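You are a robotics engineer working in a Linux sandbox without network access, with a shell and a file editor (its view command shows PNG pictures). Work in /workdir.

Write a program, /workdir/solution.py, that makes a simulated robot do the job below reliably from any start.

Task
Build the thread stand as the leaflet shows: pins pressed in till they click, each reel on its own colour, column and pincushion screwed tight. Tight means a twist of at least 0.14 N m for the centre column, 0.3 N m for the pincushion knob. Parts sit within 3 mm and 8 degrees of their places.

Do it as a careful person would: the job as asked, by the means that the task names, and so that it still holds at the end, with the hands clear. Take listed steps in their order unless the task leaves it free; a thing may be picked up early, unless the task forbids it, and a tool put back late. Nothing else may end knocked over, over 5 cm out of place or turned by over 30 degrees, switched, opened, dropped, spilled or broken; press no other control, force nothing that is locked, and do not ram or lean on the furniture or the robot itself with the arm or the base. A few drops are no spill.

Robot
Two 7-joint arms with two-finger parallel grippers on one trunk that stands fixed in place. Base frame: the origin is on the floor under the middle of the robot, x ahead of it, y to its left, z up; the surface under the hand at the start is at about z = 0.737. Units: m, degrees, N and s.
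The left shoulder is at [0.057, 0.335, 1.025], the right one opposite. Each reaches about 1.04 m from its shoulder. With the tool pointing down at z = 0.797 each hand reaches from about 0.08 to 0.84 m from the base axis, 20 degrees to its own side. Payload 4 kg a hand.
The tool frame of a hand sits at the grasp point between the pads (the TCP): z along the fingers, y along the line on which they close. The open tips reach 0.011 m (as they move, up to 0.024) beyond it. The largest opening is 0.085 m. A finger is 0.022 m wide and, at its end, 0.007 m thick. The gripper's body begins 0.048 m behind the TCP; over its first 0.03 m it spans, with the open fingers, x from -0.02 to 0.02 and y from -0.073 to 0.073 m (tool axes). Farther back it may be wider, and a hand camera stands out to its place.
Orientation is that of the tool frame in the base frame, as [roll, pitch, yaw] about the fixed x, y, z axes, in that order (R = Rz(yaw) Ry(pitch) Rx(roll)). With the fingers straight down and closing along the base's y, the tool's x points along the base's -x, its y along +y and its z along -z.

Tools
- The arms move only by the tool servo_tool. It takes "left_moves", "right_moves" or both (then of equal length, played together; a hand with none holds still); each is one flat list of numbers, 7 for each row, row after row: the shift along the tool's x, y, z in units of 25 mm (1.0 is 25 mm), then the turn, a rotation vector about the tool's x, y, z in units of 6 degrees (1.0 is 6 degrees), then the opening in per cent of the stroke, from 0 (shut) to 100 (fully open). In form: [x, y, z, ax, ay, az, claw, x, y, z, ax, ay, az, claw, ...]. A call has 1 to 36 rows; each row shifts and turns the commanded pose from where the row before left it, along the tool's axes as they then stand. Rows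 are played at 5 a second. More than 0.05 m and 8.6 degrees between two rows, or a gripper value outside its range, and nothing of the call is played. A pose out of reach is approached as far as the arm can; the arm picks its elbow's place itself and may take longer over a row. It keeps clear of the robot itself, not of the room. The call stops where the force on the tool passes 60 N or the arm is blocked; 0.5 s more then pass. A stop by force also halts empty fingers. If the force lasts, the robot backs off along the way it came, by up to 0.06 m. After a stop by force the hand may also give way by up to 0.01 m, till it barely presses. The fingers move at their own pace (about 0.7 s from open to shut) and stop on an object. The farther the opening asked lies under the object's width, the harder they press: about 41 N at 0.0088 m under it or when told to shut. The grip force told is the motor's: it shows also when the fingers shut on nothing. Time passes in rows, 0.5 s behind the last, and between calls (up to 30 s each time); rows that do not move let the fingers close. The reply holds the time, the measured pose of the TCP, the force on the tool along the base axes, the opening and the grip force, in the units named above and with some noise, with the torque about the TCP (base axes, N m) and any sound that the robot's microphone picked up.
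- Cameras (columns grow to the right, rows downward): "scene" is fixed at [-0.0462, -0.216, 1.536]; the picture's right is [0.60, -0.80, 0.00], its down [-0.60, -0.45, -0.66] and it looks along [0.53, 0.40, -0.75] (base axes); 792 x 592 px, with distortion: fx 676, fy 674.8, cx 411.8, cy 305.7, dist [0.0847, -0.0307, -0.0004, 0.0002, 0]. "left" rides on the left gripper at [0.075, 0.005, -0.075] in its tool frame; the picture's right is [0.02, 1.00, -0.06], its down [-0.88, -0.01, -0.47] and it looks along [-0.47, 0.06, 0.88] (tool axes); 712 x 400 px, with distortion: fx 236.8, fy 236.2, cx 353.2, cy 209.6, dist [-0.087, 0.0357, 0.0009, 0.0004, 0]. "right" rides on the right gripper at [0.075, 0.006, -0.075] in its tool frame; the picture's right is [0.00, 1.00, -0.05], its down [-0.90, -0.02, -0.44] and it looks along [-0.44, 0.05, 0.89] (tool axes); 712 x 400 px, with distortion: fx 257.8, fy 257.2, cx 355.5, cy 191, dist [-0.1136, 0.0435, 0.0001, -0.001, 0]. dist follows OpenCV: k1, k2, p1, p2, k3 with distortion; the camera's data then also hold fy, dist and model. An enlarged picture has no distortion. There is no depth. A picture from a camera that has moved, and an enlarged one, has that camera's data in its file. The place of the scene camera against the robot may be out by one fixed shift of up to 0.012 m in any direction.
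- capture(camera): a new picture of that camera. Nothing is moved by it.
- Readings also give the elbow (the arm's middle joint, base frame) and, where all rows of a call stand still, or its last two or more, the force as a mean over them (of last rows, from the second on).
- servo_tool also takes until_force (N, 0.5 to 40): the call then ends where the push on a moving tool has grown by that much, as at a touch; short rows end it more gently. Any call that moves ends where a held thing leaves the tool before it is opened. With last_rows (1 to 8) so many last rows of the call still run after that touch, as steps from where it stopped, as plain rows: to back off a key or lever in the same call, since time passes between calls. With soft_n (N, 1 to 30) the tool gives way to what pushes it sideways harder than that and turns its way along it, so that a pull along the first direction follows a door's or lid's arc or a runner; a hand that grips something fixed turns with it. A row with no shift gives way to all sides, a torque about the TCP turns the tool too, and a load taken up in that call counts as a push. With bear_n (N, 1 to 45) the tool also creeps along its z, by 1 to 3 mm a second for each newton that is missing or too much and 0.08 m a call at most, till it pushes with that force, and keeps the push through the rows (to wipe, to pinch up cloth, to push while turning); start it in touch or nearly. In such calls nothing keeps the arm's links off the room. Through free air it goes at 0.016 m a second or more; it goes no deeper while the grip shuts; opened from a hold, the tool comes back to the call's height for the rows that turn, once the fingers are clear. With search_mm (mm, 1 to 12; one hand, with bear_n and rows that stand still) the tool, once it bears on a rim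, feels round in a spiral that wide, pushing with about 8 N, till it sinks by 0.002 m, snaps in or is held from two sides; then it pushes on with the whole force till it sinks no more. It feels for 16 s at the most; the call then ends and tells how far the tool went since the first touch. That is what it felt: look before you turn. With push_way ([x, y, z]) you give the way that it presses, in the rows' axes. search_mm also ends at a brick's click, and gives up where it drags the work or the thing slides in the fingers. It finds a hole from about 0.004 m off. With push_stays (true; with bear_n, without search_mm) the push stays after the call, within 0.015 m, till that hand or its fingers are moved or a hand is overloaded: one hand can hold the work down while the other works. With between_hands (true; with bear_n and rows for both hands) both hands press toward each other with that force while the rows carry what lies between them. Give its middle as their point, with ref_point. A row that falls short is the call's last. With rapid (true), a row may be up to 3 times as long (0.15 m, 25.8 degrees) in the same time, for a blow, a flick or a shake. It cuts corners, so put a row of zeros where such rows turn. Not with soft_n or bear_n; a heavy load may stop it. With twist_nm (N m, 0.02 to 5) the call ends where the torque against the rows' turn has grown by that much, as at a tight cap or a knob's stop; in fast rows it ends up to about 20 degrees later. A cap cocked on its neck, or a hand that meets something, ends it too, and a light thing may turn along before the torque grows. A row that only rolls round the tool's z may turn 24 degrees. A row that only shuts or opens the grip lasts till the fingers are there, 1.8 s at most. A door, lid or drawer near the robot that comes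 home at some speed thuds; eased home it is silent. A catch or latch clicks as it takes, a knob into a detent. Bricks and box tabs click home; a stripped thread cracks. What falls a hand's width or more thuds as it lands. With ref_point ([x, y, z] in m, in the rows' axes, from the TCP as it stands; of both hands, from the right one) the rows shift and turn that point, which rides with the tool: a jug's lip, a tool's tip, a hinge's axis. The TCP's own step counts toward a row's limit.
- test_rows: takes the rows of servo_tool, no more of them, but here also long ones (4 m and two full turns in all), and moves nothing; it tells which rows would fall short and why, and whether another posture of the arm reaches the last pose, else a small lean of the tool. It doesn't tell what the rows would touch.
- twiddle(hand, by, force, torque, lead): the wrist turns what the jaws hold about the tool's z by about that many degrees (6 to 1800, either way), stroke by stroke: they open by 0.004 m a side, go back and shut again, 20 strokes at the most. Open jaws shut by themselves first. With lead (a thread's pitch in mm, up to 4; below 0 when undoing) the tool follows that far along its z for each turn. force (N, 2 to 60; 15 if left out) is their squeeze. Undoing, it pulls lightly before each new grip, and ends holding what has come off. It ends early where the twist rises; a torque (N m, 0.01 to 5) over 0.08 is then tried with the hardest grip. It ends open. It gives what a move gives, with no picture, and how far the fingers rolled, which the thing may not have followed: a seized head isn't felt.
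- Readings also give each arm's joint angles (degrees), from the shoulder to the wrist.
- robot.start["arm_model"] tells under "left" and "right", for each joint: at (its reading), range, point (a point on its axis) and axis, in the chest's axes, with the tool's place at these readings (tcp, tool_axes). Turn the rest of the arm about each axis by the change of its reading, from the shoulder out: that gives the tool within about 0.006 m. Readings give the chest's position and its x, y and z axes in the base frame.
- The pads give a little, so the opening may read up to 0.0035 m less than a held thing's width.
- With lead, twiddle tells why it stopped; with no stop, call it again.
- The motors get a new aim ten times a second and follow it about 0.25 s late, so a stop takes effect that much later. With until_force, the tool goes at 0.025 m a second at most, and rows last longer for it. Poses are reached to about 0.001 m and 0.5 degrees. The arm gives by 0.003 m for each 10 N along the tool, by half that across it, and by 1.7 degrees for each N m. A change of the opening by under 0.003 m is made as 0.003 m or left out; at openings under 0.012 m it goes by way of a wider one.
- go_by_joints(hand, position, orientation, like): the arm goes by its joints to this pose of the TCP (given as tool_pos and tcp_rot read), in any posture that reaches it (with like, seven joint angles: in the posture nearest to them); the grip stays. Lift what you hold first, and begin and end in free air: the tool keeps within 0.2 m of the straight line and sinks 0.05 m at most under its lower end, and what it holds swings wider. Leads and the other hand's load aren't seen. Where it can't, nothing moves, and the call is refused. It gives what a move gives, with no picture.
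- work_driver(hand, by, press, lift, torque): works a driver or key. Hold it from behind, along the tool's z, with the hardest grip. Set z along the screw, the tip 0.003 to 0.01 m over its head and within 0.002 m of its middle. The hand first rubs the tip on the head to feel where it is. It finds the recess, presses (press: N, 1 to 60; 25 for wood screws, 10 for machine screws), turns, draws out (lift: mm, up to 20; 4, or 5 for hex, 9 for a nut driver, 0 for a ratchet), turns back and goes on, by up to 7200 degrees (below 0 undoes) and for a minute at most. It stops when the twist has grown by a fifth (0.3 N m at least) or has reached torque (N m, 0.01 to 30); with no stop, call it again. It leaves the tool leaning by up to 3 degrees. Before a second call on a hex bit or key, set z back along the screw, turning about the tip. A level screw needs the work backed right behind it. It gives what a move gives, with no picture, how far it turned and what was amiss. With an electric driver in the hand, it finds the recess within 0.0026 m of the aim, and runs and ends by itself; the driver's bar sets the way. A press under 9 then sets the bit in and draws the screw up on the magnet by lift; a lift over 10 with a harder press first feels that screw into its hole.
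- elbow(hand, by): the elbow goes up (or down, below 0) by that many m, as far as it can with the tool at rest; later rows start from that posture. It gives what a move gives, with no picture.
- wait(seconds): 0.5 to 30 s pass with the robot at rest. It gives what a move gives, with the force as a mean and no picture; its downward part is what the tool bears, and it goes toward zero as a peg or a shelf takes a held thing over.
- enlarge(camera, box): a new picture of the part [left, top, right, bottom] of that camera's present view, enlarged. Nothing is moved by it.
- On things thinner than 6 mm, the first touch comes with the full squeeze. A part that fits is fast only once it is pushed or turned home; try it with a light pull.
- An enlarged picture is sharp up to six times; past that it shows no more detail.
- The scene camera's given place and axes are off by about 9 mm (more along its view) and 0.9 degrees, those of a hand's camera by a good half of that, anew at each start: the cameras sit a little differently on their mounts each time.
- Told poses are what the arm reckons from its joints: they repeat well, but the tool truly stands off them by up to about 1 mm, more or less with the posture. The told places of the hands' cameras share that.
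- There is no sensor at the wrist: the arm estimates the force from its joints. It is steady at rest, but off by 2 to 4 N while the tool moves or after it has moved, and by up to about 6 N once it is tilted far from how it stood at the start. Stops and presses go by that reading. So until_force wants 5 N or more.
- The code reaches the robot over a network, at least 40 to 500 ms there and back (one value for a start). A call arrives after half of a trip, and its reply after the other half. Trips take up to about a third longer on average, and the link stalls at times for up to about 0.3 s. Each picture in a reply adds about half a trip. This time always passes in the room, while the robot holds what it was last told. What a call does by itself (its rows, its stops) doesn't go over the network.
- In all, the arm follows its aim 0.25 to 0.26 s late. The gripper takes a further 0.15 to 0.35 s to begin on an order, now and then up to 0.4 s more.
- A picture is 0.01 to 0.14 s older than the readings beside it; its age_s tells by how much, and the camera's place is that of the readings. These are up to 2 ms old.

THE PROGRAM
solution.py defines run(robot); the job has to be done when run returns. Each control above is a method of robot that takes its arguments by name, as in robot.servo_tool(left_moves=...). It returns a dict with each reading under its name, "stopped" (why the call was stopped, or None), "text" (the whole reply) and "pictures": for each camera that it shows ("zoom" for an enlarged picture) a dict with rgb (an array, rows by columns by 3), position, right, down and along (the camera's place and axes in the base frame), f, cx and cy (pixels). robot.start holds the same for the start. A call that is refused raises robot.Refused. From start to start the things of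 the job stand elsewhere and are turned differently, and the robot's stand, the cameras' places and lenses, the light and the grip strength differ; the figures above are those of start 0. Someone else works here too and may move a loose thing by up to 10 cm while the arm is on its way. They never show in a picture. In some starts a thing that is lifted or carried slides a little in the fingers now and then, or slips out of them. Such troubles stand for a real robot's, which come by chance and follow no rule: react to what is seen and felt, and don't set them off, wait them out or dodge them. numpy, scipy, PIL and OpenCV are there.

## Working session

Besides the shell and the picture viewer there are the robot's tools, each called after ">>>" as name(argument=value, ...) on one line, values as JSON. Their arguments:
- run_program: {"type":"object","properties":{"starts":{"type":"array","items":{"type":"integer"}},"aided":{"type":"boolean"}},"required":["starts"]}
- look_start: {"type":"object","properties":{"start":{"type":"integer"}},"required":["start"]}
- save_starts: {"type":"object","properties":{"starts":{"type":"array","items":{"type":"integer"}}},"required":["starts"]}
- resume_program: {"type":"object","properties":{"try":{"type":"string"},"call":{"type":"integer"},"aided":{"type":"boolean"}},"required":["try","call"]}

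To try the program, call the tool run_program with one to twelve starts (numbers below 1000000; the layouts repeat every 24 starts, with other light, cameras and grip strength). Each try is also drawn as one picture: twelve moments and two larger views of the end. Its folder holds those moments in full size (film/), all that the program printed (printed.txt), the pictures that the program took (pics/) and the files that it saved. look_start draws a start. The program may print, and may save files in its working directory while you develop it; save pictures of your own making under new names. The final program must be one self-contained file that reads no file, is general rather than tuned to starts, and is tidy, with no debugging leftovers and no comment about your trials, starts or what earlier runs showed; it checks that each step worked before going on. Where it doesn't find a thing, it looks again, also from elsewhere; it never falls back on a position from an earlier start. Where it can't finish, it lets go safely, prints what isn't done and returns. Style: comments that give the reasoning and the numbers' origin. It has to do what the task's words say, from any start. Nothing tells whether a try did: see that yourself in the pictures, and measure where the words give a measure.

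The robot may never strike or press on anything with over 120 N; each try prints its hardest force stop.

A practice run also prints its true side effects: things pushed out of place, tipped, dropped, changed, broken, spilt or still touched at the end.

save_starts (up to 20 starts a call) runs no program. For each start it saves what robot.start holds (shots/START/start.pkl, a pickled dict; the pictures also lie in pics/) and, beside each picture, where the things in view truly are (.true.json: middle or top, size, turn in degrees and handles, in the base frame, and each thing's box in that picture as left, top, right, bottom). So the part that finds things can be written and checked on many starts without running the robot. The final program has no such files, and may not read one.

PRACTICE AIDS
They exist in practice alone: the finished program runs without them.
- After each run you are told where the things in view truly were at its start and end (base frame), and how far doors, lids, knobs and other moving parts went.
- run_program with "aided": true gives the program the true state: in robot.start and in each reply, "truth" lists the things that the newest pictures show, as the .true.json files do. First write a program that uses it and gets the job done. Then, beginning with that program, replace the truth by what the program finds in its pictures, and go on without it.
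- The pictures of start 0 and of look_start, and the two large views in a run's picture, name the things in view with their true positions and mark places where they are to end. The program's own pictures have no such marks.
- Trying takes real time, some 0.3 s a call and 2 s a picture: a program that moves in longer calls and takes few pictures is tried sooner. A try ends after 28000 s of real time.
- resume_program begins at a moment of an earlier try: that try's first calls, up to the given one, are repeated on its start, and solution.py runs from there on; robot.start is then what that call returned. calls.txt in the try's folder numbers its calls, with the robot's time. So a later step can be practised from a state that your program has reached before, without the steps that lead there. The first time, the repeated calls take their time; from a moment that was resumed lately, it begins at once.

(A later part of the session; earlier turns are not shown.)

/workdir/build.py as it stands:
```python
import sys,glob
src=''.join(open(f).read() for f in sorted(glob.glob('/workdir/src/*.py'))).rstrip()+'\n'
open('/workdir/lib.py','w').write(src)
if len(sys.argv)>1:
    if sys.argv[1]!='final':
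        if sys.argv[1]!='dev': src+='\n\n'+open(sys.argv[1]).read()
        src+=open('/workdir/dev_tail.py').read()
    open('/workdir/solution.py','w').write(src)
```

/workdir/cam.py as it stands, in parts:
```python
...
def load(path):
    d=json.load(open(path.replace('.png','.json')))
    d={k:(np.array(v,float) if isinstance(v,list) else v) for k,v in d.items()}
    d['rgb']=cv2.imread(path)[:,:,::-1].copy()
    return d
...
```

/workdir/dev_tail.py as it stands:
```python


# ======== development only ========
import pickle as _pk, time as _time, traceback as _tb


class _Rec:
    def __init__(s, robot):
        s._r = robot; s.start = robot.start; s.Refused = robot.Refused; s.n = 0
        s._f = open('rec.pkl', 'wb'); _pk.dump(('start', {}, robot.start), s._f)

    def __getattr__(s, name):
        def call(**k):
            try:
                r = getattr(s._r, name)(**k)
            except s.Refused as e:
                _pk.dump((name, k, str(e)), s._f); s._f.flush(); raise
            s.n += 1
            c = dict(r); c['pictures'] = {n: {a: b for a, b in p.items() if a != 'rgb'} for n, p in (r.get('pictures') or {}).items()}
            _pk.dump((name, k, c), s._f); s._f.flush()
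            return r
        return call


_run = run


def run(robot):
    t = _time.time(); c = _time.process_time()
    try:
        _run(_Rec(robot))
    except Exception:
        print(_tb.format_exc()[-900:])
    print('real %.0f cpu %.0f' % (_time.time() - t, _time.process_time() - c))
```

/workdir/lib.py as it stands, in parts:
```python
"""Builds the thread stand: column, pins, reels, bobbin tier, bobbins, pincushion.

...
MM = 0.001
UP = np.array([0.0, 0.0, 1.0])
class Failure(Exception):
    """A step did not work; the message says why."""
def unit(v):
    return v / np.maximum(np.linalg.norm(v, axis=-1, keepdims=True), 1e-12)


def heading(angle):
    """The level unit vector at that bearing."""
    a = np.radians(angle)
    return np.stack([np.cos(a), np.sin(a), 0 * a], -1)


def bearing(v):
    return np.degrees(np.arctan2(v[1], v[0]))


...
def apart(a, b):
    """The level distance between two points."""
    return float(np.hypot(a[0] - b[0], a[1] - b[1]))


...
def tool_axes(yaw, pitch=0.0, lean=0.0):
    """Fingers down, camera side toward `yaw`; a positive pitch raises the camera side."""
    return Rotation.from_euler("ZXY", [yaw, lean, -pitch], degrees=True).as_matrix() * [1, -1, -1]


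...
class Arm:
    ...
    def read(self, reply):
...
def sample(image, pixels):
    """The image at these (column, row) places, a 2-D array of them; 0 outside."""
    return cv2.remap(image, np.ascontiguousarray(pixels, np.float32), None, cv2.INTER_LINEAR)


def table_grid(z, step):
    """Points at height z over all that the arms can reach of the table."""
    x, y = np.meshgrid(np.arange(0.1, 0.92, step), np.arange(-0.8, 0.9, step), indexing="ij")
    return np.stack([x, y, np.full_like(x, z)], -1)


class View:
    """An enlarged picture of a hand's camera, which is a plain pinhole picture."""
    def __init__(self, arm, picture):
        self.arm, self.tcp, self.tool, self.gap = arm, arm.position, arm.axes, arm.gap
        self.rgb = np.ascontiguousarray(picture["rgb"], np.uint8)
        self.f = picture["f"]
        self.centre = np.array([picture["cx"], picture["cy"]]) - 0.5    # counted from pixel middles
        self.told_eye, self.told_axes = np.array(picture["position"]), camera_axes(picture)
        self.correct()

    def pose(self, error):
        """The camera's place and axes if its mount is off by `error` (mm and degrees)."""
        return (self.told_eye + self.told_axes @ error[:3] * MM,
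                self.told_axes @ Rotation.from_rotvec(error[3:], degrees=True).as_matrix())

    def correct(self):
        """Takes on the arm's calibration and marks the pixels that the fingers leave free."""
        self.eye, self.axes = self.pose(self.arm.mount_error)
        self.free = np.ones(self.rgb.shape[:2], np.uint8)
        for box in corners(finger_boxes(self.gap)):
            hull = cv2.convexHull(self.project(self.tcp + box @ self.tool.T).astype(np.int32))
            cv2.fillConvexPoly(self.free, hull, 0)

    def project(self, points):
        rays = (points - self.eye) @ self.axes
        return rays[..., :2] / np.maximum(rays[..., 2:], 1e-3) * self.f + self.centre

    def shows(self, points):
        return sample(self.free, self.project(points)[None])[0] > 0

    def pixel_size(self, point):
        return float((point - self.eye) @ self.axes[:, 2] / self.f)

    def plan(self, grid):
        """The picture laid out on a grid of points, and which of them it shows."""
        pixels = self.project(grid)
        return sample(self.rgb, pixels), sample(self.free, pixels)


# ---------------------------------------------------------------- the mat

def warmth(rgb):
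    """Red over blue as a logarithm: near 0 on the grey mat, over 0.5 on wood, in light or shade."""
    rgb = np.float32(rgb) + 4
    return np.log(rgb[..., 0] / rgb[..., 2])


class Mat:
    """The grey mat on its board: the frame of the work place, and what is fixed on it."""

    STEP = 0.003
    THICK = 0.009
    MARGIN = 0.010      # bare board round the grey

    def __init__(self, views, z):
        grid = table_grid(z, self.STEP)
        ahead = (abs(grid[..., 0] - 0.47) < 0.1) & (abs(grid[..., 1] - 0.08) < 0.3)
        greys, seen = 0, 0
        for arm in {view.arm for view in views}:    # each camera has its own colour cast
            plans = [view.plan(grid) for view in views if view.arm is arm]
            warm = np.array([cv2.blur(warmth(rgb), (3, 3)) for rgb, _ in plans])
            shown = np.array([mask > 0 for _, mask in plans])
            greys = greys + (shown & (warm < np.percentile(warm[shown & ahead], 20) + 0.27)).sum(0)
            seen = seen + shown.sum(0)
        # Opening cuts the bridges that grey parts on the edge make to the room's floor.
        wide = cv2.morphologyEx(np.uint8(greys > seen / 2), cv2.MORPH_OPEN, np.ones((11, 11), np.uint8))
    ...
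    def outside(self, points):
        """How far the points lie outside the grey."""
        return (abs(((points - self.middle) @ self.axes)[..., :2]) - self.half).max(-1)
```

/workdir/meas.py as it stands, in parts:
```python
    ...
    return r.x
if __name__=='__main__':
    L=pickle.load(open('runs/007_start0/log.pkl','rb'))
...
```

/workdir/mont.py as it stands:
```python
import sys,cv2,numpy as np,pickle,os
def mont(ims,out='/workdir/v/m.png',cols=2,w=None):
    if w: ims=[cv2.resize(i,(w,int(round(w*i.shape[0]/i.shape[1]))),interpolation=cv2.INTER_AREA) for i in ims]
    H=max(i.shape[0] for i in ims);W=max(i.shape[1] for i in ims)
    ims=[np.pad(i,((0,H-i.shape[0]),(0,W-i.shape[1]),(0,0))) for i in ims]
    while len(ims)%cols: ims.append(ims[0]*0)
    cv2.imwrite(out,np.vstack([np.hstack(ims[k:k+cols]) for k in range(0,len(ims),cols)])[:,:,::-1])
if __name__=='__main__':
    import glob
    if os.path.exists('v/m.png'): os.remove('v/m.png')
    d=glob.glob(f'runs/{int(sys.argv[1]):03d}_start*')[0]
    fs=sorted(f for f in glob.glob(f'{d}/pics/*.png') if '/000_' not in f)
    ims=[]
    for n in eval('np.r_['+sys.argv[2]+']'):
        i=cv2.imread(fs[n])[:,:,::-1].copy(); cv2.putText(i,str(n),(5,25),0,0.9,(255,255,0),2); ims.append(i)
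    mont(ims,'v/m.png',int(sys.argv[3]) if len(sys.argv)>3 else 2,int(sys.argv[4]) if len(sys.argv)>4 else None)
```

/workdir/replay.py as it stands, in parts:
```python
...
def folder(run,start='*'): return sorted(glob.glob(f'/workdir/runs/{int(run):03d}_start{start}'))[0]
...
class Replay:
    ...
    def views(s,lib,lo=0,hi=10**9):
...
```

```bash
cd /workdir && cat >> src/d_view.py <<'EOF'
def common_marks(views, z):
    """Marks (wood grain, holes, corners) found in two views: both views' numbers and rays."""
    grid = table_grid(z, MM)
    plans = []
    for view in views:
        # Laid out on the table, all views show a mark the same way up and the same size.
        rgb, shown = view.plan(grid)
        grey = cv2.cvtColor(rgb, cv2.COLOR_RGB2GRAY).astype(np.float32)
        grey -= cv2.GaussianBlur(grey, (0, 0), 15)
        grey /= np.sqrt(cv2.GaussianBlur(grey ** 2, (0, 0), 15)) + 4
        shown &= np.linalg.norm(grid - view.eye, axis=-1) < 1.6 * (view.eye[2] - z)
        plans.append((np.uint8(np.clip(128 + 50 * grey, 0, 255)), cv2.erode(shown, np.ones((41, 41)))))
    pairs, rays = [], []
    for i, j in itertools.combinations(range(len(views)), 2):
        (first, first_shown), (second, second_shown) = plans[i], plans[j]
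        here = cv2.goodFeaturesToTrack(first, 60, 0.02, 10, mask=first_shown & second_shown, blockSize=7)
        if here is None:
            continue
        there, found, _ = cv2.calcOpticalFlowPyrLK(first, second, here, None, winSize=(15, 15), maxLevel=2)
        back = cv2.calcOpticalFlowPyrLK(second, first, there, None, winSize=(15, 15), maxLevel=2)[0]
        sure = (found[:, 0] > 0) & (np.linalg.norm(back - here, axis=2)[:, 0] < 0.3)
        for a, b in zip(here[sure, 0], there[sure, 0]):
            patches = cv2.getRectSubPix(first, (15, 15), a), cv2.getRectSubPix(second, (15, 15), b)
            if cv2.matchTemplate(*patches, cv2.TM_CCOEFF_NORMED)[0, 0] > 0.88:
                pairs.append((i, j))
                rays.append([unit(grid[0, 0] + np.r_[cell[::-1], 0] * MM - view.eye) @ view.axes
                             for view, cell in ((views[i], a), (views[j], b))])
    return np.array(pairs), np.array(rays)


def calibrate(arm, views, z):
    """Finds the error of the camera's mount: with the right one, the two rays to a mark meet.

    Returns the marks' places.
    """
    pairs, rays = common_marks(views, z)
    if len(pairs) < 40:
        raise Failure(f"the {arm.side} camera sees too little to be calibrated")

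    def meeting(error):
        eyes, axes = (np.array(x)[pairs] for x in zip(*(view.pose(error) for view in views)))
        a, b = np.einsum("nkij,nkj->kni", axes, rays)
        across, between = np.cross(a, b), eyes[:, 1] - eyes[:, 0]
        depth = (np.cross(between, b) * across).sum(1) / (across ** 2).sum(1)
        return (between * unit(across)).sum(1) / MM, eyes[:, 0] + a * depth[:, None]

    error = arm.mount_error
    for slack in (8.0, 3.0, 1.0, 0.3):
        error = least_squares(lambda e: meeting(e)[0], error, loss="cauchy", f_scale=slack).x
    miss, marks = meeting(error)
    if np.median(abs(miss)) > 1.0:
        raise Failure(f"the {arm.side} camera's pictures do not agree with each other")
    arm.mount_error = error
    for view in views:
        view.correct()
    return marks[abs(miss) < 0.6]


EOF
python3 build.py; cat > t4.py <<'EOF'
import lib,numpy as np,cv2,time,sys,pickle
from replay import *
out={}
for st in (1,3,8,9,13,15,20,22):
    R=Replay(folder(15,st)); arms,V=R.views(lib)
    mat=lib.Mat(V[:4],0.747)
    for h,a in arms.items():
        t=time.time(); vs=[v for v in V[4:] if v.arm is a]
        M=lib.calibrate(a,vs,0.747); e=a.mount_error.copy(); n=len(M)
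        M=lib.calibrate(a,vs,0.747)
        o=mat.outside(M)
        print(st,h,n,len(M),e.round(2),(a.mount_error-e).round(2),'table',np.median(M[(o>0.02),2]).round(4),(o>0.02).sum(),'%.1fs'%(time.time()-t))
        out[st,h]=a.mount_error
pickle.dump(out,open('cal15.pkl','wb'))
EOF
python3 t4.py
```

```text
1 left 320 262 [ -0.56   3.2  -11.08  -0.52   0.04   0.43] [-0.01  0.03  0.    0.01  0.    0.  ] table 0.7333 10 7.0s
1 right 478 449 [ 3.54  2.23 -1.7   0.13 -0.02  0.18] [-0.06 -0.06  0.04 -0.01  0.01 -0.  ] table 0.7336 21 5.8s
3 left 361 391 [-0.49 -3.62 -1.34 -0.44 -0.53  0.6 ] [ 0.01  0.06 -0.    0.01 -0.   -0.01] table 0.7565 41 5.8s
3 right 179 193 [-0.27 -3.9  -7.43 -0.01 -0.03  0.29] [-0.13 -0.04  0.07 -0.    0.02  0.  ] table 0.7322 41 4.1s
8 left 250 261 [ 0.13 -1.55  3.16 -0.03 -0.19 -0.2 ] [-0.1   0.1   0.09  0.02  0.02 -0.  ] table 0.7792 36 6.6s
8 right 107 295 [ 0.04 -9.11 -8.26  0.24  0.56 -0.59] [-0.03  0.2  -0.13  0.03  0.   -0.01] table 0.7675 30 6.8s
9 left 178 184 [ 0.55  1.65  2.72 -0.11  0.27 -0.32] [-0.07  0.07  0.12  0.02  0.01  0.01] table 0.7753 27 6.7s
9 right 192 200 [-3.52  2.57  4.57  0.11 -0.24  0.19] [-0.01 -0.24 -0.05 -0.04  0.    0.  ] table 0.7577 5 6.0s
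13 left 229 368 [-7.12 -2.45 -0.82  0.74  0.3   0.09] [-0.13 -0.21  0.26 -0.01  0.03 -0.  ] table 0.7691 36 7.0s
13 right 162 210 [ 1.93 -3.65 12.2   0.41  0.23 -0.26] [ 0.08 -0.03  0.18  0.   -0.02  0.03] table 0.7419 22 6.7s
15 left 373 396 [-1.03 -2.06 -2.57  0.07 -0.07  0.25] [-0.07 -0.15  0.18 -0.02  0.01  0.01] table 0.7678 47 5.9s
15 right 492 536 [ 1.63 -1.96 -4.14  0.02 -0.37  0.1 ] [ 0.06  0.21  0.04  0.04 -0.01 -0.  ] table 0.7333 80 6.3s
20 left 338 422 [ 4.49 -3.43  2.87  0.06 -0.3   0.02] [-0.04 -0.03  0.   -0.    0.01 -0.01] table 0.7609 30 5.9s
20 right 284 296 [ 1.65  3.05  4.06  0.64 -0.12 -0.25] [ 0.02 -0.   -0.08 -0.   -0.01  0.01] table 0.7383 27 6.2s
22 left 211 343 [ 3.95 -1.4  14.75  0.37  0.56 -0.53] [-0.25  0.04 -0.08 -0.01  0.06 -0.01] table 0.7667 6 6.1s
22 right 181 165 [-3.24  2.17  5.45 -0.29  0.3   0.35] [-0.03 -0.43  0.12 -0.07  0.01 -0.  ] table 0.7456 22 5.3s
```

```bash
cd /workdir && cat > src/e_parts.py <<'EOF'
# ---------------------------------------------------------------- the parts and their outlines

COLOURS = ("red", "orange", "yellow", "green", "blue", "purple")    # the rings, anticlockwise
HOLES = 64 * heading(60 * np.arange(6))[:, :2]
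PEGS = 37 * heading(72 * np.arange(5))[:, :2]


class Shape:
    """A kind of part, in mm as measured from close pictures. A set differs by one common scale.

    drums: cylinders (radius, bottom, top[, x, y]); marks: circles (radius, height[, x, y]).
    """

    def __init__(self, name, drums, marks=()):
        self.name = name
        self.drums = np.array([(*drum, 0, 0)[:5] for drum in drums]) * MM
        self.marks = np.array([(*mark, 0, 0)[:4] for mark in marks]).reshape(-1, 4) * MM
        self.radius, self.height = self.drums[:, 0].max(), self.drums[:, 2].max()
        # Of a drum, the near half of the bottom rim and the far half of the top rim are outline.
        circles = [(r, z, x, y, half) for r, *ends, x, y in self.drums for z, half in zip(ends, (1, -1))]
        rims = []
        for r, z, x, y, half in circles + [(*mark, 0) for mark in self.marks]:
            for out in heading(np.linspace(0, 360, int(np.sqrt(r / MM) * 7), endpoint=False)):
                rims.append([*([x, y, z] + r * out), *out, half])
        self.rims = np.array(rims)


BASE = Shape("base", [(90, 3, 21), (4, 24, 35.5)], [(r, 24, *hole) for hole in HOLES for r in (10.86, 21)])
COLUMN = Shape("column", [(13, 0, 13), (12.5, 22, 70), (13, 80, 84), (3.7, 85, 123.5)])
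PIN = Shape("pin", [(3.05, 0.5, 61.3)])
REEL = Shape("reel", [(15, 0.5, 2.5), (14, 3, 41), (15, 41.5, 43.5)], [(3.8, 44)])
TIER = Shape("tier", [(50, 0.5, 7.5), (17, 8, 28), *[(2.5, 8, 22, *peg) for peg in PEGS]], [(4.5, 28)])
BOBBIN = Shape("bobbin", [(10.4, 0, 0.8), (9.5, 0.8, 10.5), (10.4, 11.1, 11.3)], [(3.15, 11.3)])
CUSHION = Shape("pincushion", [(22, 0.5, 14), (21, 22, 30)], [(6.1, 42)])


class Part:
    """A shape at a place: `foot` is the middle of its underside, axes[:, 2] its axis."""

    def __init__(self, shape, foot, scale, axes=np.eye(3)):
        self.shape, self.foot, self.scale, self.axes = shape, np.array(foot, float), scale, axes
        self.radius, self.height = shape.radius * scale, shape.height * scale
        self.axis, self.turn = axes[:, 2], bearing(axes[:, 0])
        self.middle, self.top = (self.foot + self.axis * self.height * t for t in (0.5, 1))
        self.tilt = np.degrees(np.arccos(np.clip(self.axis[2], -1, 1)))

    def place(self, local):
        return self.foot + self.scale * local @ self.axes.T

    def local(self, points):
        return (points - self.foot) @ self.axes / self.scale

    def moved(self, shift=0.0, turn=(0, 0, 0), grow=0.0):
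        """The part shifted, and turned about its foot by a rotation vector in radians."""
        axes = Rotation.from_rotvec(turn).as_matrix() @ self.axes
        return Part(self.shape, self.foot + shift, self.scale * (1 + grow), axes)

    def hides(self, points, eye):
        """Which of the points lie behind this part, seen from the eye."""
        drums = self.shape.drums
        start = self.local(points)[:, None]
        way = self.local(eye) - start + 1e-9
        aside = start[..., :2] - drums[:, 3:]
        ends = np.sort([(drums[:, k] - start[..., 2]) / way[..., 2] for k in (1, 2)], axis=0)
        nearest = -(aside * way[..., :2]).sum(-1) / (way[..., :2] ** 2).sum(-1)
        nearest = np.clip(nearest, np.maximum(ends[0], 0), ends[1])
        passes = np.linalg.norm(aside + nearest[..., None] * way[..., :2], axis=-1)
        return ((ends[1] > 1e-3) & (passes < drums[:, 0] - 0.1 * MM)).any(1)

    def outline(self, eye, others=()):
        """Points on the edges that the eye sees, and the edges' directions there."""
        rims, seen_from = self.shape.rims, self.local(eye)
        rims = rims[((seen_from - rims[:, :3]) * rims[:, 3:6]).sum(1) * rims[:, 6] >= 0]
        points, ways = [rims[:, :3]], [rims[:, [4, 3, 5]] * [-1, 1, 0]]
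        for r, bottom, top, x, y in self.shape.drums:
            away = apart(seen_from, (x, y))
            if away > r:
                # A flank gets the more points, the less it is foreshortened.
                count = int((top - bottom) / 0.0025 * away / np.linalg.norm(seen_from))
                heights = np.linspace(bottom, top, count + 2)[1:-1, None] * UP
                for side in (-1, 1):
                    out = heading(bearing(seen_from[:2] - (x, y)) + side * np.degrees(np.arccos(r / away)))
                    points.append([x, y, 0] + r * out + heights)
                    ways.append(np.tile(UP, (count, 1)))
        points, ways = self.place(np.vstack(points)), np.vstack(ways) @ self.axes.T
        seen = ~np.any([part.hides(points, eye) for part in (self, *others)], axis=0)
        return points[seen], ways[seen]


def support(part, views, shifts=np.zeros((1, 3)), blur=MM, others=()):
    """How well the views show the part's outline after each of the shifts: 0 by chance, 1 at best."""
    total, weight = np.zeros((2, len(shifts)))
    for view in views:
        points, ways = part.outline(view.eye, others)
        if len(points) == 0:
            continue
        along = view.project(points + 1e-4 * ways) - view.project(points)
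        angle = 2 * np.arctan2(along[:, 1], along[:, 0])
        field = view.edge_field(max(1, round(blur / view.pixel_size(part.middle))))
        found = sample(field, view.project(points + shifts[:, None]))
        total += (found[..., 0] @ np.cos(angle) + found[..., 1] @ np.sin(angle)) / len(points)
        weight += found[..., 2].mean(1)
    return total / np.maximum(weight, min(2.5, 0.4 * len(views)))


def fit(part, views, reach, free, others=(), frame=np.eye(3)):
    """The part moved so that its outline lies on the views' edges, which are within `reach`.

    `free` tells how far it may well be off: by three shifts (mm) and three turns (degrees)
    in the axes of `frame`, and in size (per cent).
    """
    spread = np.array(free) * ([MM] * 3 + [np.pi / 180] * 3 + [0.01])
    state, fitted = np.zeros(7), part
    for window in reach * np.array([1, 1, 0.7, 0.5, 0.35, 0.25, 0.15, 0, 0]):
        rows, misses, noises = [], [], []
        for view in views:
            points, ways = fitted.outline(view.eye, others)
            across = unit(np.cross(ways, points - view.eye))
            near = max(window, 2.5 * view.pixel_size(fitted.middle), 0.6 * MM)
            miss, found = view.edge_offsets(points, across, near)
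            lever = points - fitted.foot
            rows.append(np.c_[across @ frame, np.cross(lever, across) @ frame, (lever * across).sum(1)][found])
            misses.append(miss[found])
            noises.append(np.full(found.sum(), near / 4))
        rows, misses, noises = np.vstack(rows) * spread, np.hstack(misses), np.hstack(noises)
        step = np.zeros(7)
        for _ in range(4):      # least squares with Cauchy weights against stray edges
            weights = 1 / (noises ** 2 + (misses - rows @ step) ** 2)
            step = np.linalg.solve(rows.T * weights @ rows + np.eye(7), rows.T * weights @ misses - state)
        state += step
        change = state * spread
        fitted = part.moved(frame @ change[:3], frame @ change[3:6], change[6])
    return fitted


def scan(poses, views, middle, half, step, least):
    """Tries each pose, given over the origin, all over a rectangle. Returns the hits, best first."""
    tile = 20
    ticks = [step * np.arange(-n * tile // 2, n * tile // 2) for n in np.ceil(2 * np.array(half) / step / tile)]
    grid = np.stack(np.meshgrid(middle[0] + ticks[0], middle[1] + ticks[1], 0.0, indexing="ij"), -1)[:, :, 0]
    scores = np.zeros((len(poses), *grid.shape[:2]))
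    for i, j in itertools.product(*(range(0, n, tile) for n in grid.shape[:2])):
        cells = grid[i:i + tile, j:j + tile].reshape(-1, 3)
        centre = cells.mean(0)
        near = nearest_views(views, centre + poses[0].middle)
        for k, pose in enumerate(poses if near else []):
            found = support(pose.moved(centre), near, cells - centre, step / 2.5)
            scores[k, i:i + tile, j:j + tile] = found.reshape(tile, tile)
    best = scores.max(0)
    peaks = np.argwhere((best == maximum_filter(best, 5)) & (best > least))
    peaks = sorted(peaks, key=lambda peak: -best[tuple(peak)])
    return [poses[scores[:, i, j].argmax()].moved(grid[i, j]) for i, j in peaks]


def nearest_views(views, point):
    """The nearest views that show the point or its surroundings."""
    around = point + 0.02 * heading(np.arange(0, 360, 90))
    showing = [view for view in views if view.shows(around).any()]
    return sorted(showing, key=lambda view: np.linalg.norm(view.eye - point))[:8]


EOF
python3 - <<'EOF'
s=open('/workdir/src/d_view.py').read()
s=s.replace('''        return sample(self.rgb, pixels), sample(self.free, pixels)
''','''        return sample(self.rgb, pixels), sample(self.free, pixels)

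    def edge_field(self, width):
        """Which way the edges run, as cosine and sine of twice their angle, and where it is free.

        Faint edges count like strong ones, since grey parts stand on a grey mat.
        """
        if width not in self.fields:
            image = cv2.GaussianBlur(np.float32(self.rgb), (0, 0), 0.7 * width) * width
            dx, dy = cv2.Sobel(image, -1, 1, 0) / 8, cv2.Sobel(image, -1, 0, 1) / 8
            xx, yy, xy = (cv2.GaussianBlur(p.sum(2), (0, 0), width) for p in (dx * dx, dy * dy, dx * dy))
            strength = self.free / (xx + yy + 4)
            self.fields[width] = np.dstack([(yy - xx) * strength, -2 * xy * strength, self.free])
        return self.fields[width]

    def edge_offsets(self, points, across, reach):
        """How far `across` from each point the likeliest edge lies, and whether there is one."""
        if len(points) == 0:
            return np.zeros(0), np.zeros(0, bool)
        pitch = self.pixel_size(points.mean(0)) / 2
        ticks = pitch * np.arange(-int(reach / pitch) - 2, int(reach / pitch) + 3)
        lines = sample(self.smooth, self.project(points[:, None] + across[:, None] * ticks[:, None]))
        slope = np.linalg.norm(lines[:, 2:] - lines[:, :-2], axis=2)
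        before, peak, after, ticks = slope[:, :-2], slope[:, 1:-1], slope[:, 2:], ticks[2:-2]
        merit = peak * ((peak > before) & (peak >= after)) * np.exp(-(ticks / reach) ** 2)
        best = np.arange(len(points)), merit.argmax(1)
        summit = 0.5 * (before - after)[best] / np.minimum((before - 2 * peak + after)[best], -1e-6)
        return ticks[best[1]] + summit * pitch, (merit[best] > 2) & self.shows(points)
''')
s=s.replace('''        self.f = picture["f"]
''','''        self.smooth = cv2.GaussianBlur(np.float32(self.rgb), (0, 0), 0.8)
        self.f = picture["f"]
''')
s=s.replace('''        self.free = np.ones(self.rgb.shape[:2], np.uint8)
''','''        self.fields = {}
        self.free = np.pad(np.ones(np.subtract(self.rgb.shape[:2], 8), np.uint8), 4)
''')
open('/workdir/src/d_view.py','w').write(s)
EOF
python3 build.py; cat > dv.py <<'EOF'
import lib,numpy as np,cv2,pickle,time,types
from lib import *
from replay import *
from mont import mont
def draw(v,parts,others=(),crop=None,size=400,col=(0,255,255)):
    if not isinstance(parts,(list,tuple)): parts=[parts]
    im=v.rgb.copy(); im[v.free==0]=im[v.free==0]*0.8+np.array([30,0,0]); k=1; o=np.zeros(2)
    if crop:
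        c=v.project(parts[0].middle); h=crop/v.pixel_size(parts[0].middle); k=size/2/h; o=c-h
        im=cv2.warpAffine(im,np.array([[k,0,-o[0]*k],[0,k,-o[1]*k]]),(size,size),flags=cv2.INTER_CUBIC)
    for p in parts:
        for u in (v.project(p.outline(v.eye,others)[0])-o)*k:
            if abs(u).max()<5000: cv2.circle(im,tuple(np.round(u*16).astype(int)),14,col,-1,cv2.LINE_AA,4)
    return im
def label(im,t): cv2.putText(im,str(t),(4,18),0,0.6,(255,255,0),2); return im
def oldviews(path):
    X=pickle.load(open('/workdir/cal0.pkl','rb')); out=[]
    for p in pickle.load(open(path,'rb')):
        if p['hand']=='scene': continue
        a=types.SimpleNamespace(position=p['pose'][0],axes=p['pose'][1],gap=0.085,mount_error=X[p['hand']])
        v=View(a,p); v.tag=p['tag']; out.append(v)
    return out
def desc(p): return f'{p.shape.name} {np.round(p.foot*1e3,1)} s{p.scale:.3f} tilt {p.tilt:.1f} turn {p.turn:.0f}'
EOF
cat > t5.py <<'EOF'
from dv import *
V=oldviews('runs/007_start0/log.pkl'); W=oldviews('runs/011_start0/log.pkl'); ims=[]
for sh,foot,vs,crop in ((BOBBIN,(.388,.243),V[12:15],.018),(PIN,(.624,.362),V[18:21],.03),(CUSHION,(.5,0.0),V[24:27],.035),(COLUMN,(.61,0.0),V[27:30],.06),(REEL,(.402,.451),W[4:6],.03)):
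    p0=Part(sh,[0,0,.7458],.984); c=scan([p0],vs,foot,(.06,.06) if sh in(CUSHION,COLUMN) else (.01,.01),0.001,0.1)[0]
    p=fit(c,vs,0.002,(3,3,3,0,0,0,2)); print(desc(c),support(c,vs),desc(p),support(p,vs,blur=.0004))
    ims+=[draw(v,p,crop=crop,size=480) for v in (vs[0],vs[-1])]
mont(ims,'v/m.png',4)
EOF
python3 t5.py
```

```text
Traceback (most recent call last):
  File "/workdir/t5.py", line 2, in <module>
    V=oldviews('runs/007_start0/log.pkl'); W=oldviews('runs/011_start0/log.pkl'); ims=[]
  File "/workdir/dv.py", line 21, in oldviews
    v=View(a,p); v.tag=p['tag']; out.append(v)
  File "/workdir/lib.py", line 235, in __init__
    self.correct()
    ~~~~~~~~~~~~^^
  File "/workdir/lib.py", line 244, in correct
    self.eye, self.axes = self.pose(self.arm.mount_error)
                          ~~~~~~~~~^^^^^^^^^^^^^^^^^^^^^^
  File "/workdir/lib.py", line 240, in pose
    self.told_axes @ Rotation.from_rotvec(error[3:], degrees=True).as_matrix())
                     ~~~~~~~~~~~~~~~~~~~~^^^^^^^^^^^^^^^^^^^^^^^^^
  File "scipy/spatial/transform/_rotation.pyx", line 1280, in scipy.spatial.transform._rotation.Rotation.from_rotvec
ValueError: Expected `rot_vec` to have shape (3,) or (N, 3), got (10,)
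```

View /workdir/v/m.png

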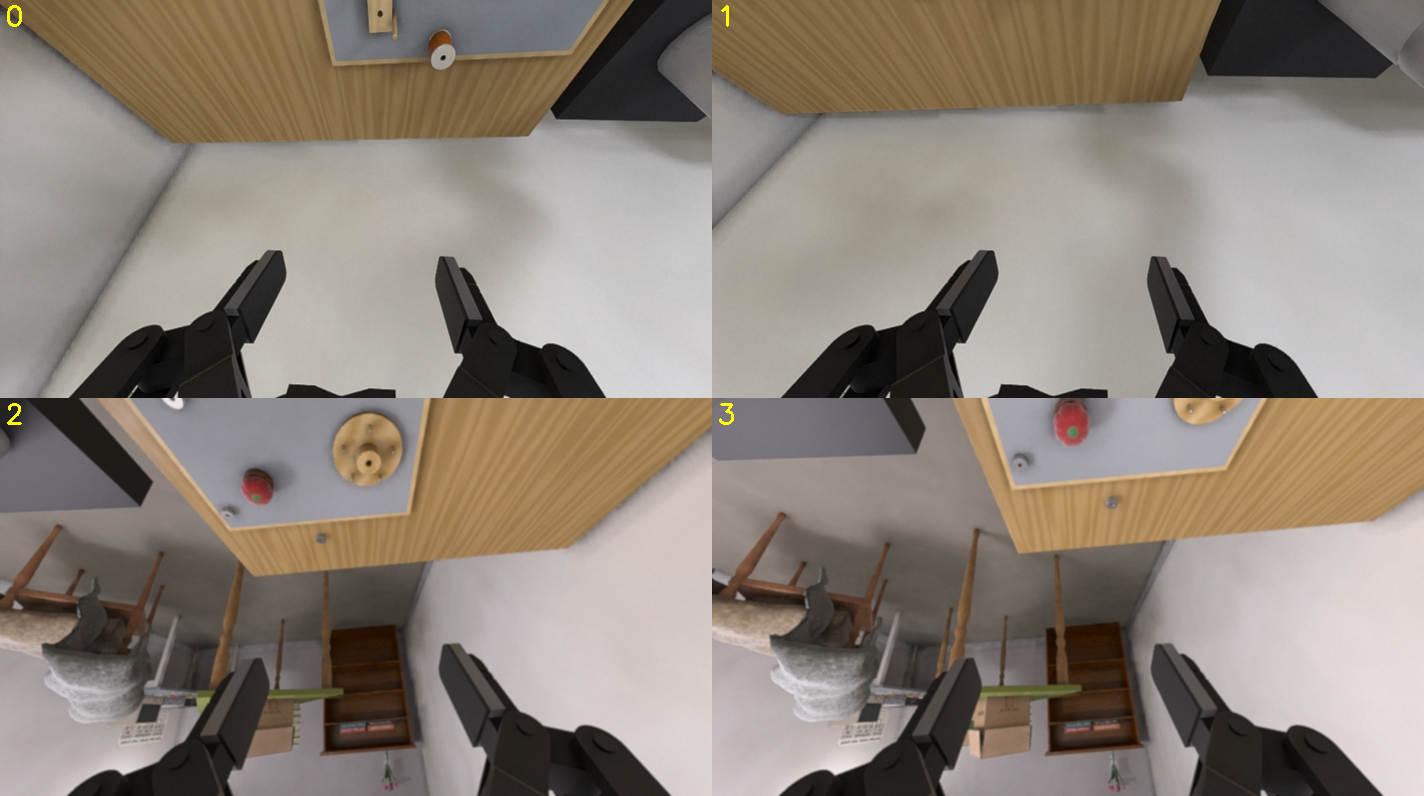

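```bash
cd /workdir && sed -i "s/mount_error=X\[p\['hand'\]\]/mount_error=X[p['hand']][:6]/" dv.py && echo "import os
if os.path.exists('/workdir/v/m.png'): os.remove('/workdir/v/m.png')" >> dv.py && python3 t5.py
```

```text
Traceback (most recent call last):
  File "/workdir/t5.py", line 4, in <module>
    p0=Part(sh,[0,0,.7458],.984); c=scan([p0],vs,foot,(.06,.06) if sh in(CUSHION,COLUMN) else (.01,.01),0.001,0.1)[0]
                                    ~~~~~~~~~~~~~~~~~~~~~~~~~~~~~~~~~~~~~~~~~~~~~~~~~~~~~~~~~~~~~~~~~~~~~~~~~~~~~~^^^
IndexError: list index out of range
```

View /workdir/v/m.png

```text
The path /workdir/v/m.png does not exist. Please provide a valid path.
```

```bash
cd /workdir && cat > t6.py <<'EOF'
from dv import *
V=oldviews('runs/007_start0/log.pkl')
p=Part(BOBBIN,[.388,.243,.7458],.984)
for v in V[12:15]+V[18:21]+V[24:30]: 
    r=v.axes@np.r_[(np.array([356,199])-v.centre)/v.f,1]; print(v.tag,v.eye+r*(0.76-v.eye[2])/r[2])
EOF
python3 t6.py
```

```text
bobbin [0.3609 0.103  0.76  ]
bobbin [0.3719 0.098  0.76  ]
bobbin [0.3743 0.0915 0.76  ]
pin [0.6266 0.3616 0.76  ]
pin [0.6242 0.3649 0.76  ]
pin [0.6223 0.3707 0.76  ]
cushion [0.526  0.0011 0.76  ]
cushion [ 0.5177 -0.0041  0.76  ]
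cushion [ 0.5314 -0.0005  0.76  ]
column [ 0.6166 -0.0169  0.76  ]
column [ 0.5962 -0.0277  0.76  ]
column [ 0.6499 -0.0222  0.76  ]
```

```bash
cd /workdir && sed -i "s/(.388,.243)/(.369,.106)/" t5.py && python3 t5.py
```

```text
bobbin [369.  106.  745.8] s0.984 tilt 0.0 turn 0 [0.823] bobbin [368.6 106.7 745.9] s0.975 tilt 0.0 turn 0 [0.8966]
pin [624.  363.  745.8] s0.984 tilt 0.0 turn 0 [0.7249] pin [623.9 362.6 746.2] s0.972 tilt 0.0 turn 0 [0.8553]
pincushion [527.    2.  745.8] s0.984 tilt 0.0 turn 0 [0.8612] pincushion [528.2   1.1 741.4] s1.012 tilt 0.0 turn 0 [0.7928]
column [608.   -9.  745.8] s0.984 tilt 0.0 turn 0 [0.7461] column [608.1  -9.4 746.9] s0.972 tilt 0.0 turn 0 [0.8137]
reel [402.  451.  745.8] s0.984 tilt 0.0 turn 0 [0.7932] reel [402.  450.9 745.7] s0.995 tilt 0.0 turn 0 [0.8744]
```

View /workdir/v/m.png

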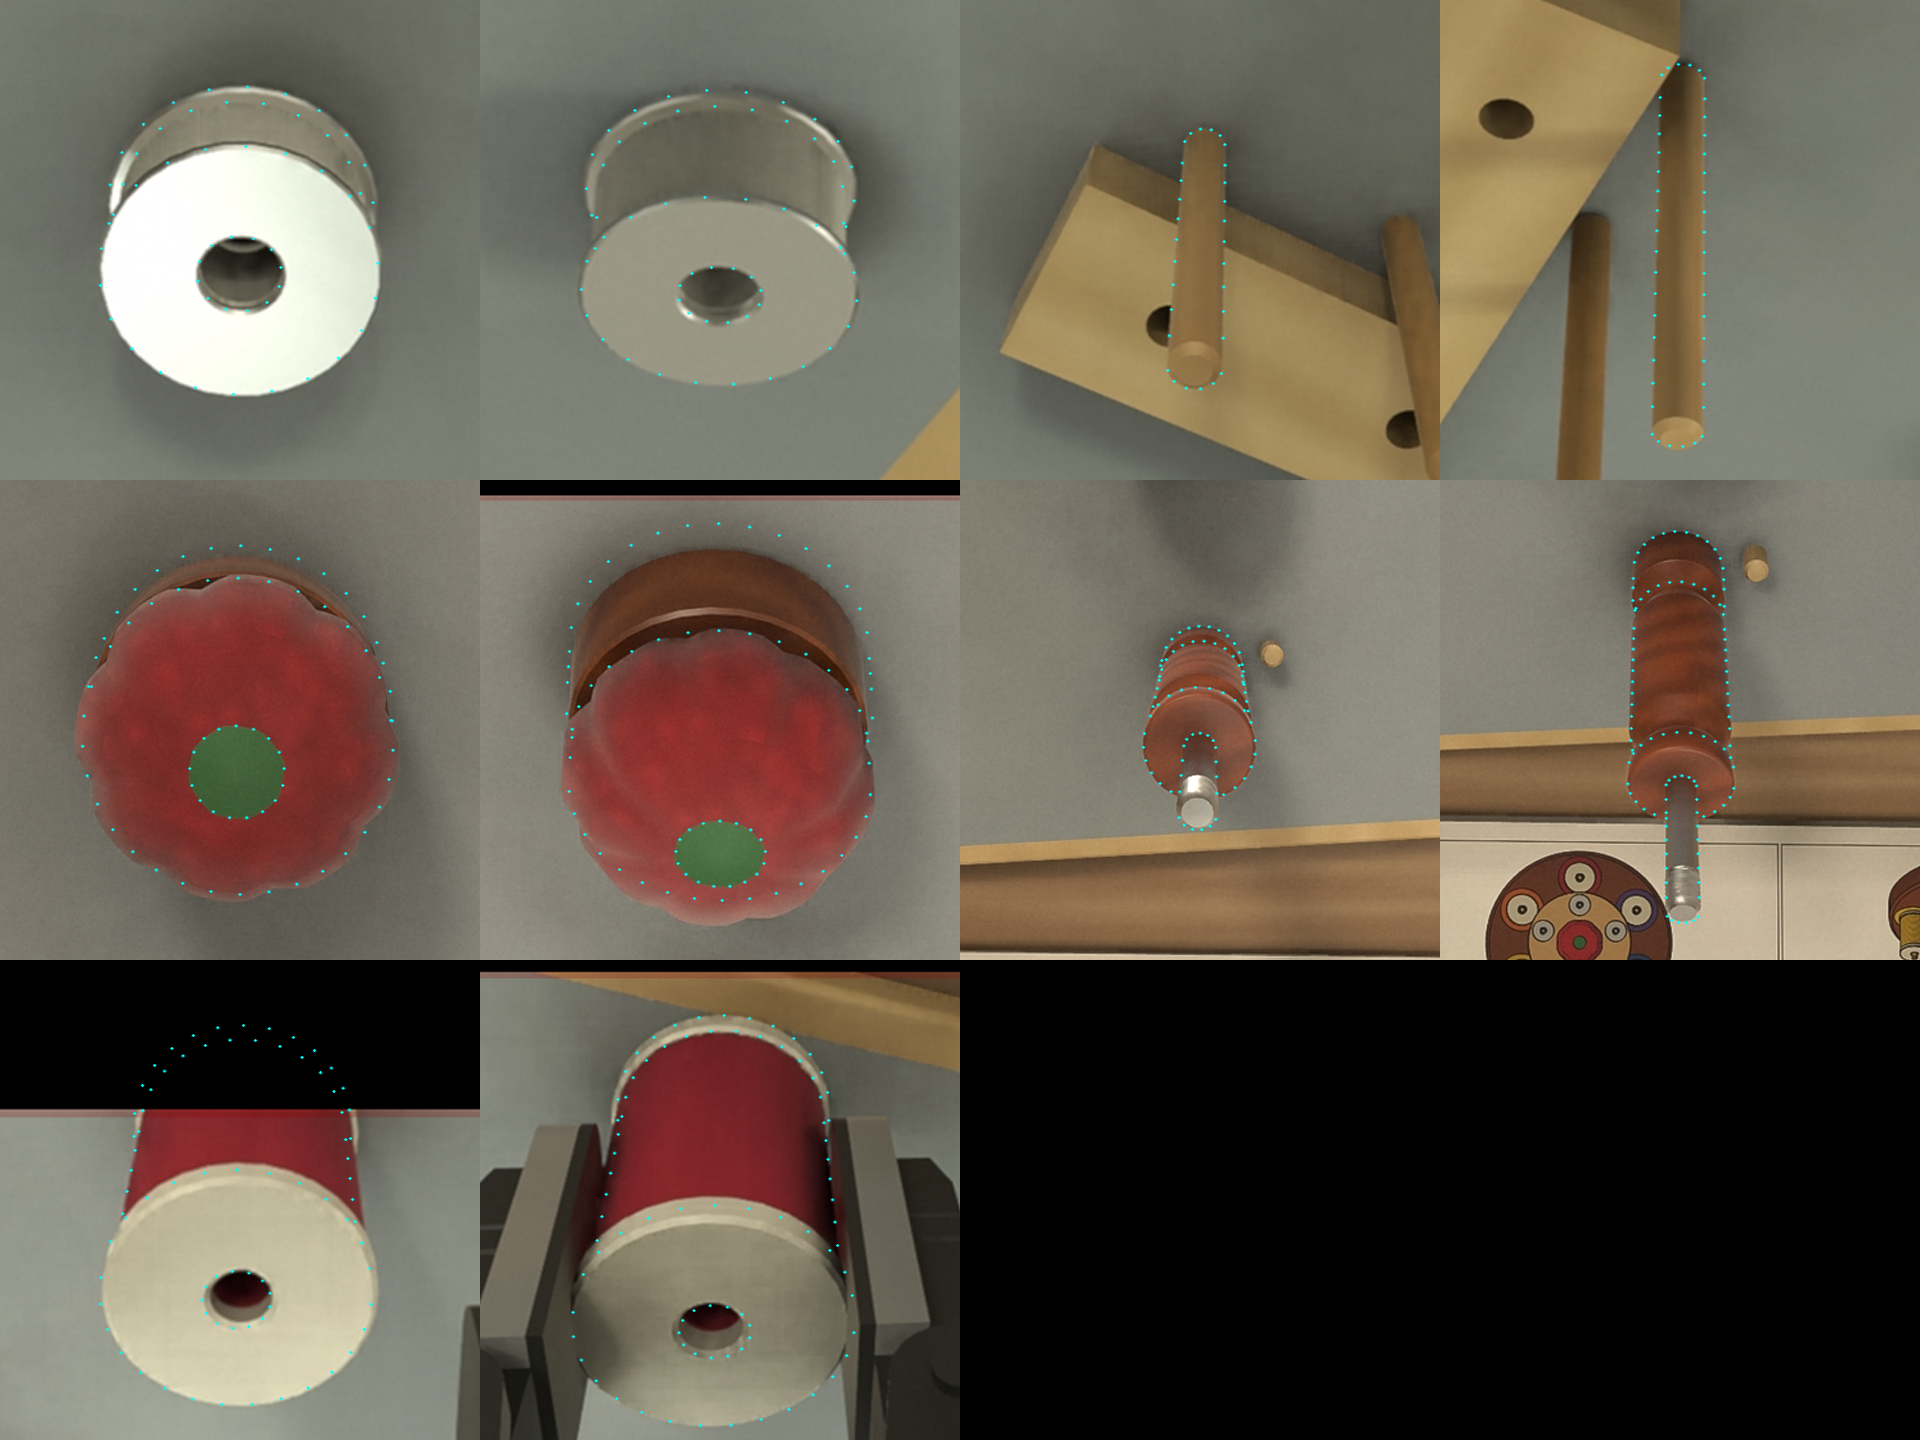

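```bash
cd /workdir && cat > dims.py <<'EOF'
from dv import *
def rimfit(obs,r,z,half,win=0.0008,xy=(0,0)):
    """obs: [(part, view)]; fits one circle's radius and height (mm, unscaled)"""
    for w in (win,win*.7,win*.5):
        A=[];b=[]
        for p,v in obs:
            out=heading(np.arange(0,360,4.)); loc=(np.array([*xy,z])+r*out)*MM; P=p.place(loc); O=out@p.axes.T
            T=np.cross(p.axis,O); k=(((v.eye-P)*O).sum(1)*half>=0)&~p.hides(P+O*0.0008+unit(v.eye-P)*0.002,v.eye)
            n=unit(np.cross(T,P-v.eye)); m,f=v.edge_offsets(P,n,max(w,2.5*v.pixel_size(p.middle))); k&=f
            A.append(np.c_[(n*O).sum(1),n@p.axis][k]*p.scale); b.append(m[k]/MM)
        A=np.vstack(A);b=np.hstack(b)
        s=least_squares(lambda x:np.r_[A@x-b,x*0.1],[0,0],loss='cauchy',f_scale=0.1); r+=s.x[0]; z+=s.x[1]
    return f'({r:.2f},{z:.2f},h{half}) n{len(b)} res {np.median(abs(s.fun)):.2f}'
if __name__=='__main__':
    V=oldviews('runs/007_start0/log.pkl'); W=oldviews('runs/011_start0/log.pkl'); ims=[]
    cal=[v for v in V if v.tag=='cal']
    for vs in (cal[:8],cal[8:]):
        b=fit(Part(BASE,[.5377,.1953,.7458],.984,tool_axes(-172.4)*[1,-1,-1]),vs,0.002,(3,3,3,0,0,2,2)); print(desc(b),[rimfit([(b,v) for v in vs],*c) for c in ((90,3,1),(90,21,-1),(87,24,0),(4,35.5,-1))])
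    for sh,foot,vs,cs in ((BOBBIN,(.3686,.1067),V[12:15],[(10.4,0,1),(9.8,.8,1),(10.3,11.3,1),(10.3,11.3,-1),(3.15,11.3,1),(3.15,11.3,-1)]),
        (PIN,(.6239,.3626),V[18:21],[(3.05,1,1),(3.05,61,-1),(2.05,62,0)]),
        (CUSHION,(.527,.0015),V[24:27],[(22,1,1),(21.5,14,1),(6.1,37,0)]),
        (COLUMN,(.6081,-.0094),V[27:30],[(13,1,1),(12.5,22,1),(13,80,1),(13,84,-1),(3.7,123.5,-1)]),
        (TIER,(.569,-.179),V[21:24],[(50,1,1),(50,7,-1),(17,8,1),(17,28,-1),(16.5,28,1),(4.5,28,1),(4.5,28,-1)])):
        p=Part(sh,[*foot,.7458],.984)
        if sh is CUSHION:
            d=Part(Shape('d',[(1,0,0.1)],[(6.1,37.5)]),[*foot,.7458],.984); d=fit(d,vs,0.002,(3,3,3,0,0,0,0)); print(desc(d)); p=Part(sh,[*d.foot[:2],.7458],.984)
        else: p=fit(p,vs,0.002,(3,3,0,0,0,0,0))
        print(desc(p),[rimfit([(p,v) for v in vs],*c) for c in cs])
EOF
python3 dims.py
```

```text
base [537.8 195.3 745.8] s0.983 tilt 0.0 turn -172 ['(90.25,3.46,h1) n18 res 0.03', '(89.99,20.75,h-1) n696 res 0.10', '(87.03,23.95,h0) n690 res 0.17', '(3.04,35.94,h-1) n376 res 0.08']
base [537.5 195.7 745.9] s0.983 tilt 0.0 turn -172 ['(90.05,2.55,h1) n92 res 0.12', '(90.07,20.54,h-1) n488 res 0.11', '(87.02,24.38,h0) n578 res 0.23', '(3.02,35.71,h-1) n322 res 0.10']
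bobbin [368.5 106.7 745.8] s0.984 tilt 0.0 turn 0 ['(10.59,0.73,h1) n116 res 0.08', '(10.54,0.65,h1) n122 res 0.09', '(10.31,10.92,h1) n126 res 0.08', '(10.20,11.48,h-1) n143 res 0.09', '(3.15,11.32,h1) n131 res 0.07', '(3.23,10.96,h-1) n134 res 0.13']
pin [623.9 362.6 745.8] s0.984 tilt 0.0 turn 0 ['(3.08,1.30,h1) n121 res 0.06', '(2.88,61.20,h-1) n137 res 0.07', '(2.06,62.15,h0) n237 res 0.07']
d [528.1   1.1 747.1] s0.984 tilt 0.0 turn 0
pincushion [528.1   1.1 745.8] s0.984 tilt 0.0 turn 0 ['(21.69,0.70,h1) n97 res 0.07', '(21.75,15.17,h1) n105 res 0.15', '(6.30,37.51,h0) n195 res 0.12']
column [608.2  -9.4 745.8] s0.984 tilt 0.0 turn 0 ['(12.80,0.89,h1) n110 res 0.08', '(12.58,22.09,h1) n92 res 0.20', '(12.77,78.75,h1) n119 res 0.11', '(12.81,84.71,h-1) n123 res 0.09', '(3.02,123.14,h-1) n137 res 0.06']
tier [ 569.  -178.5  745.8] s0.984 tilt 0.0 turn 0 ['(49.76,1.34,h1) n23 res 0.07', '(49.70,7.71,h-1) n211 res 0.12', '(16.75,7.65,h1) n109 res 0.13', '(16.51,28.14,h-1) n158 res 0.08', '(16.97,27.76,h1) n110 res 0.06', '(4.64,27.88,h1) n130 res 0.06', '(4.47,27.75,h-1) n140 res 0.07']
```

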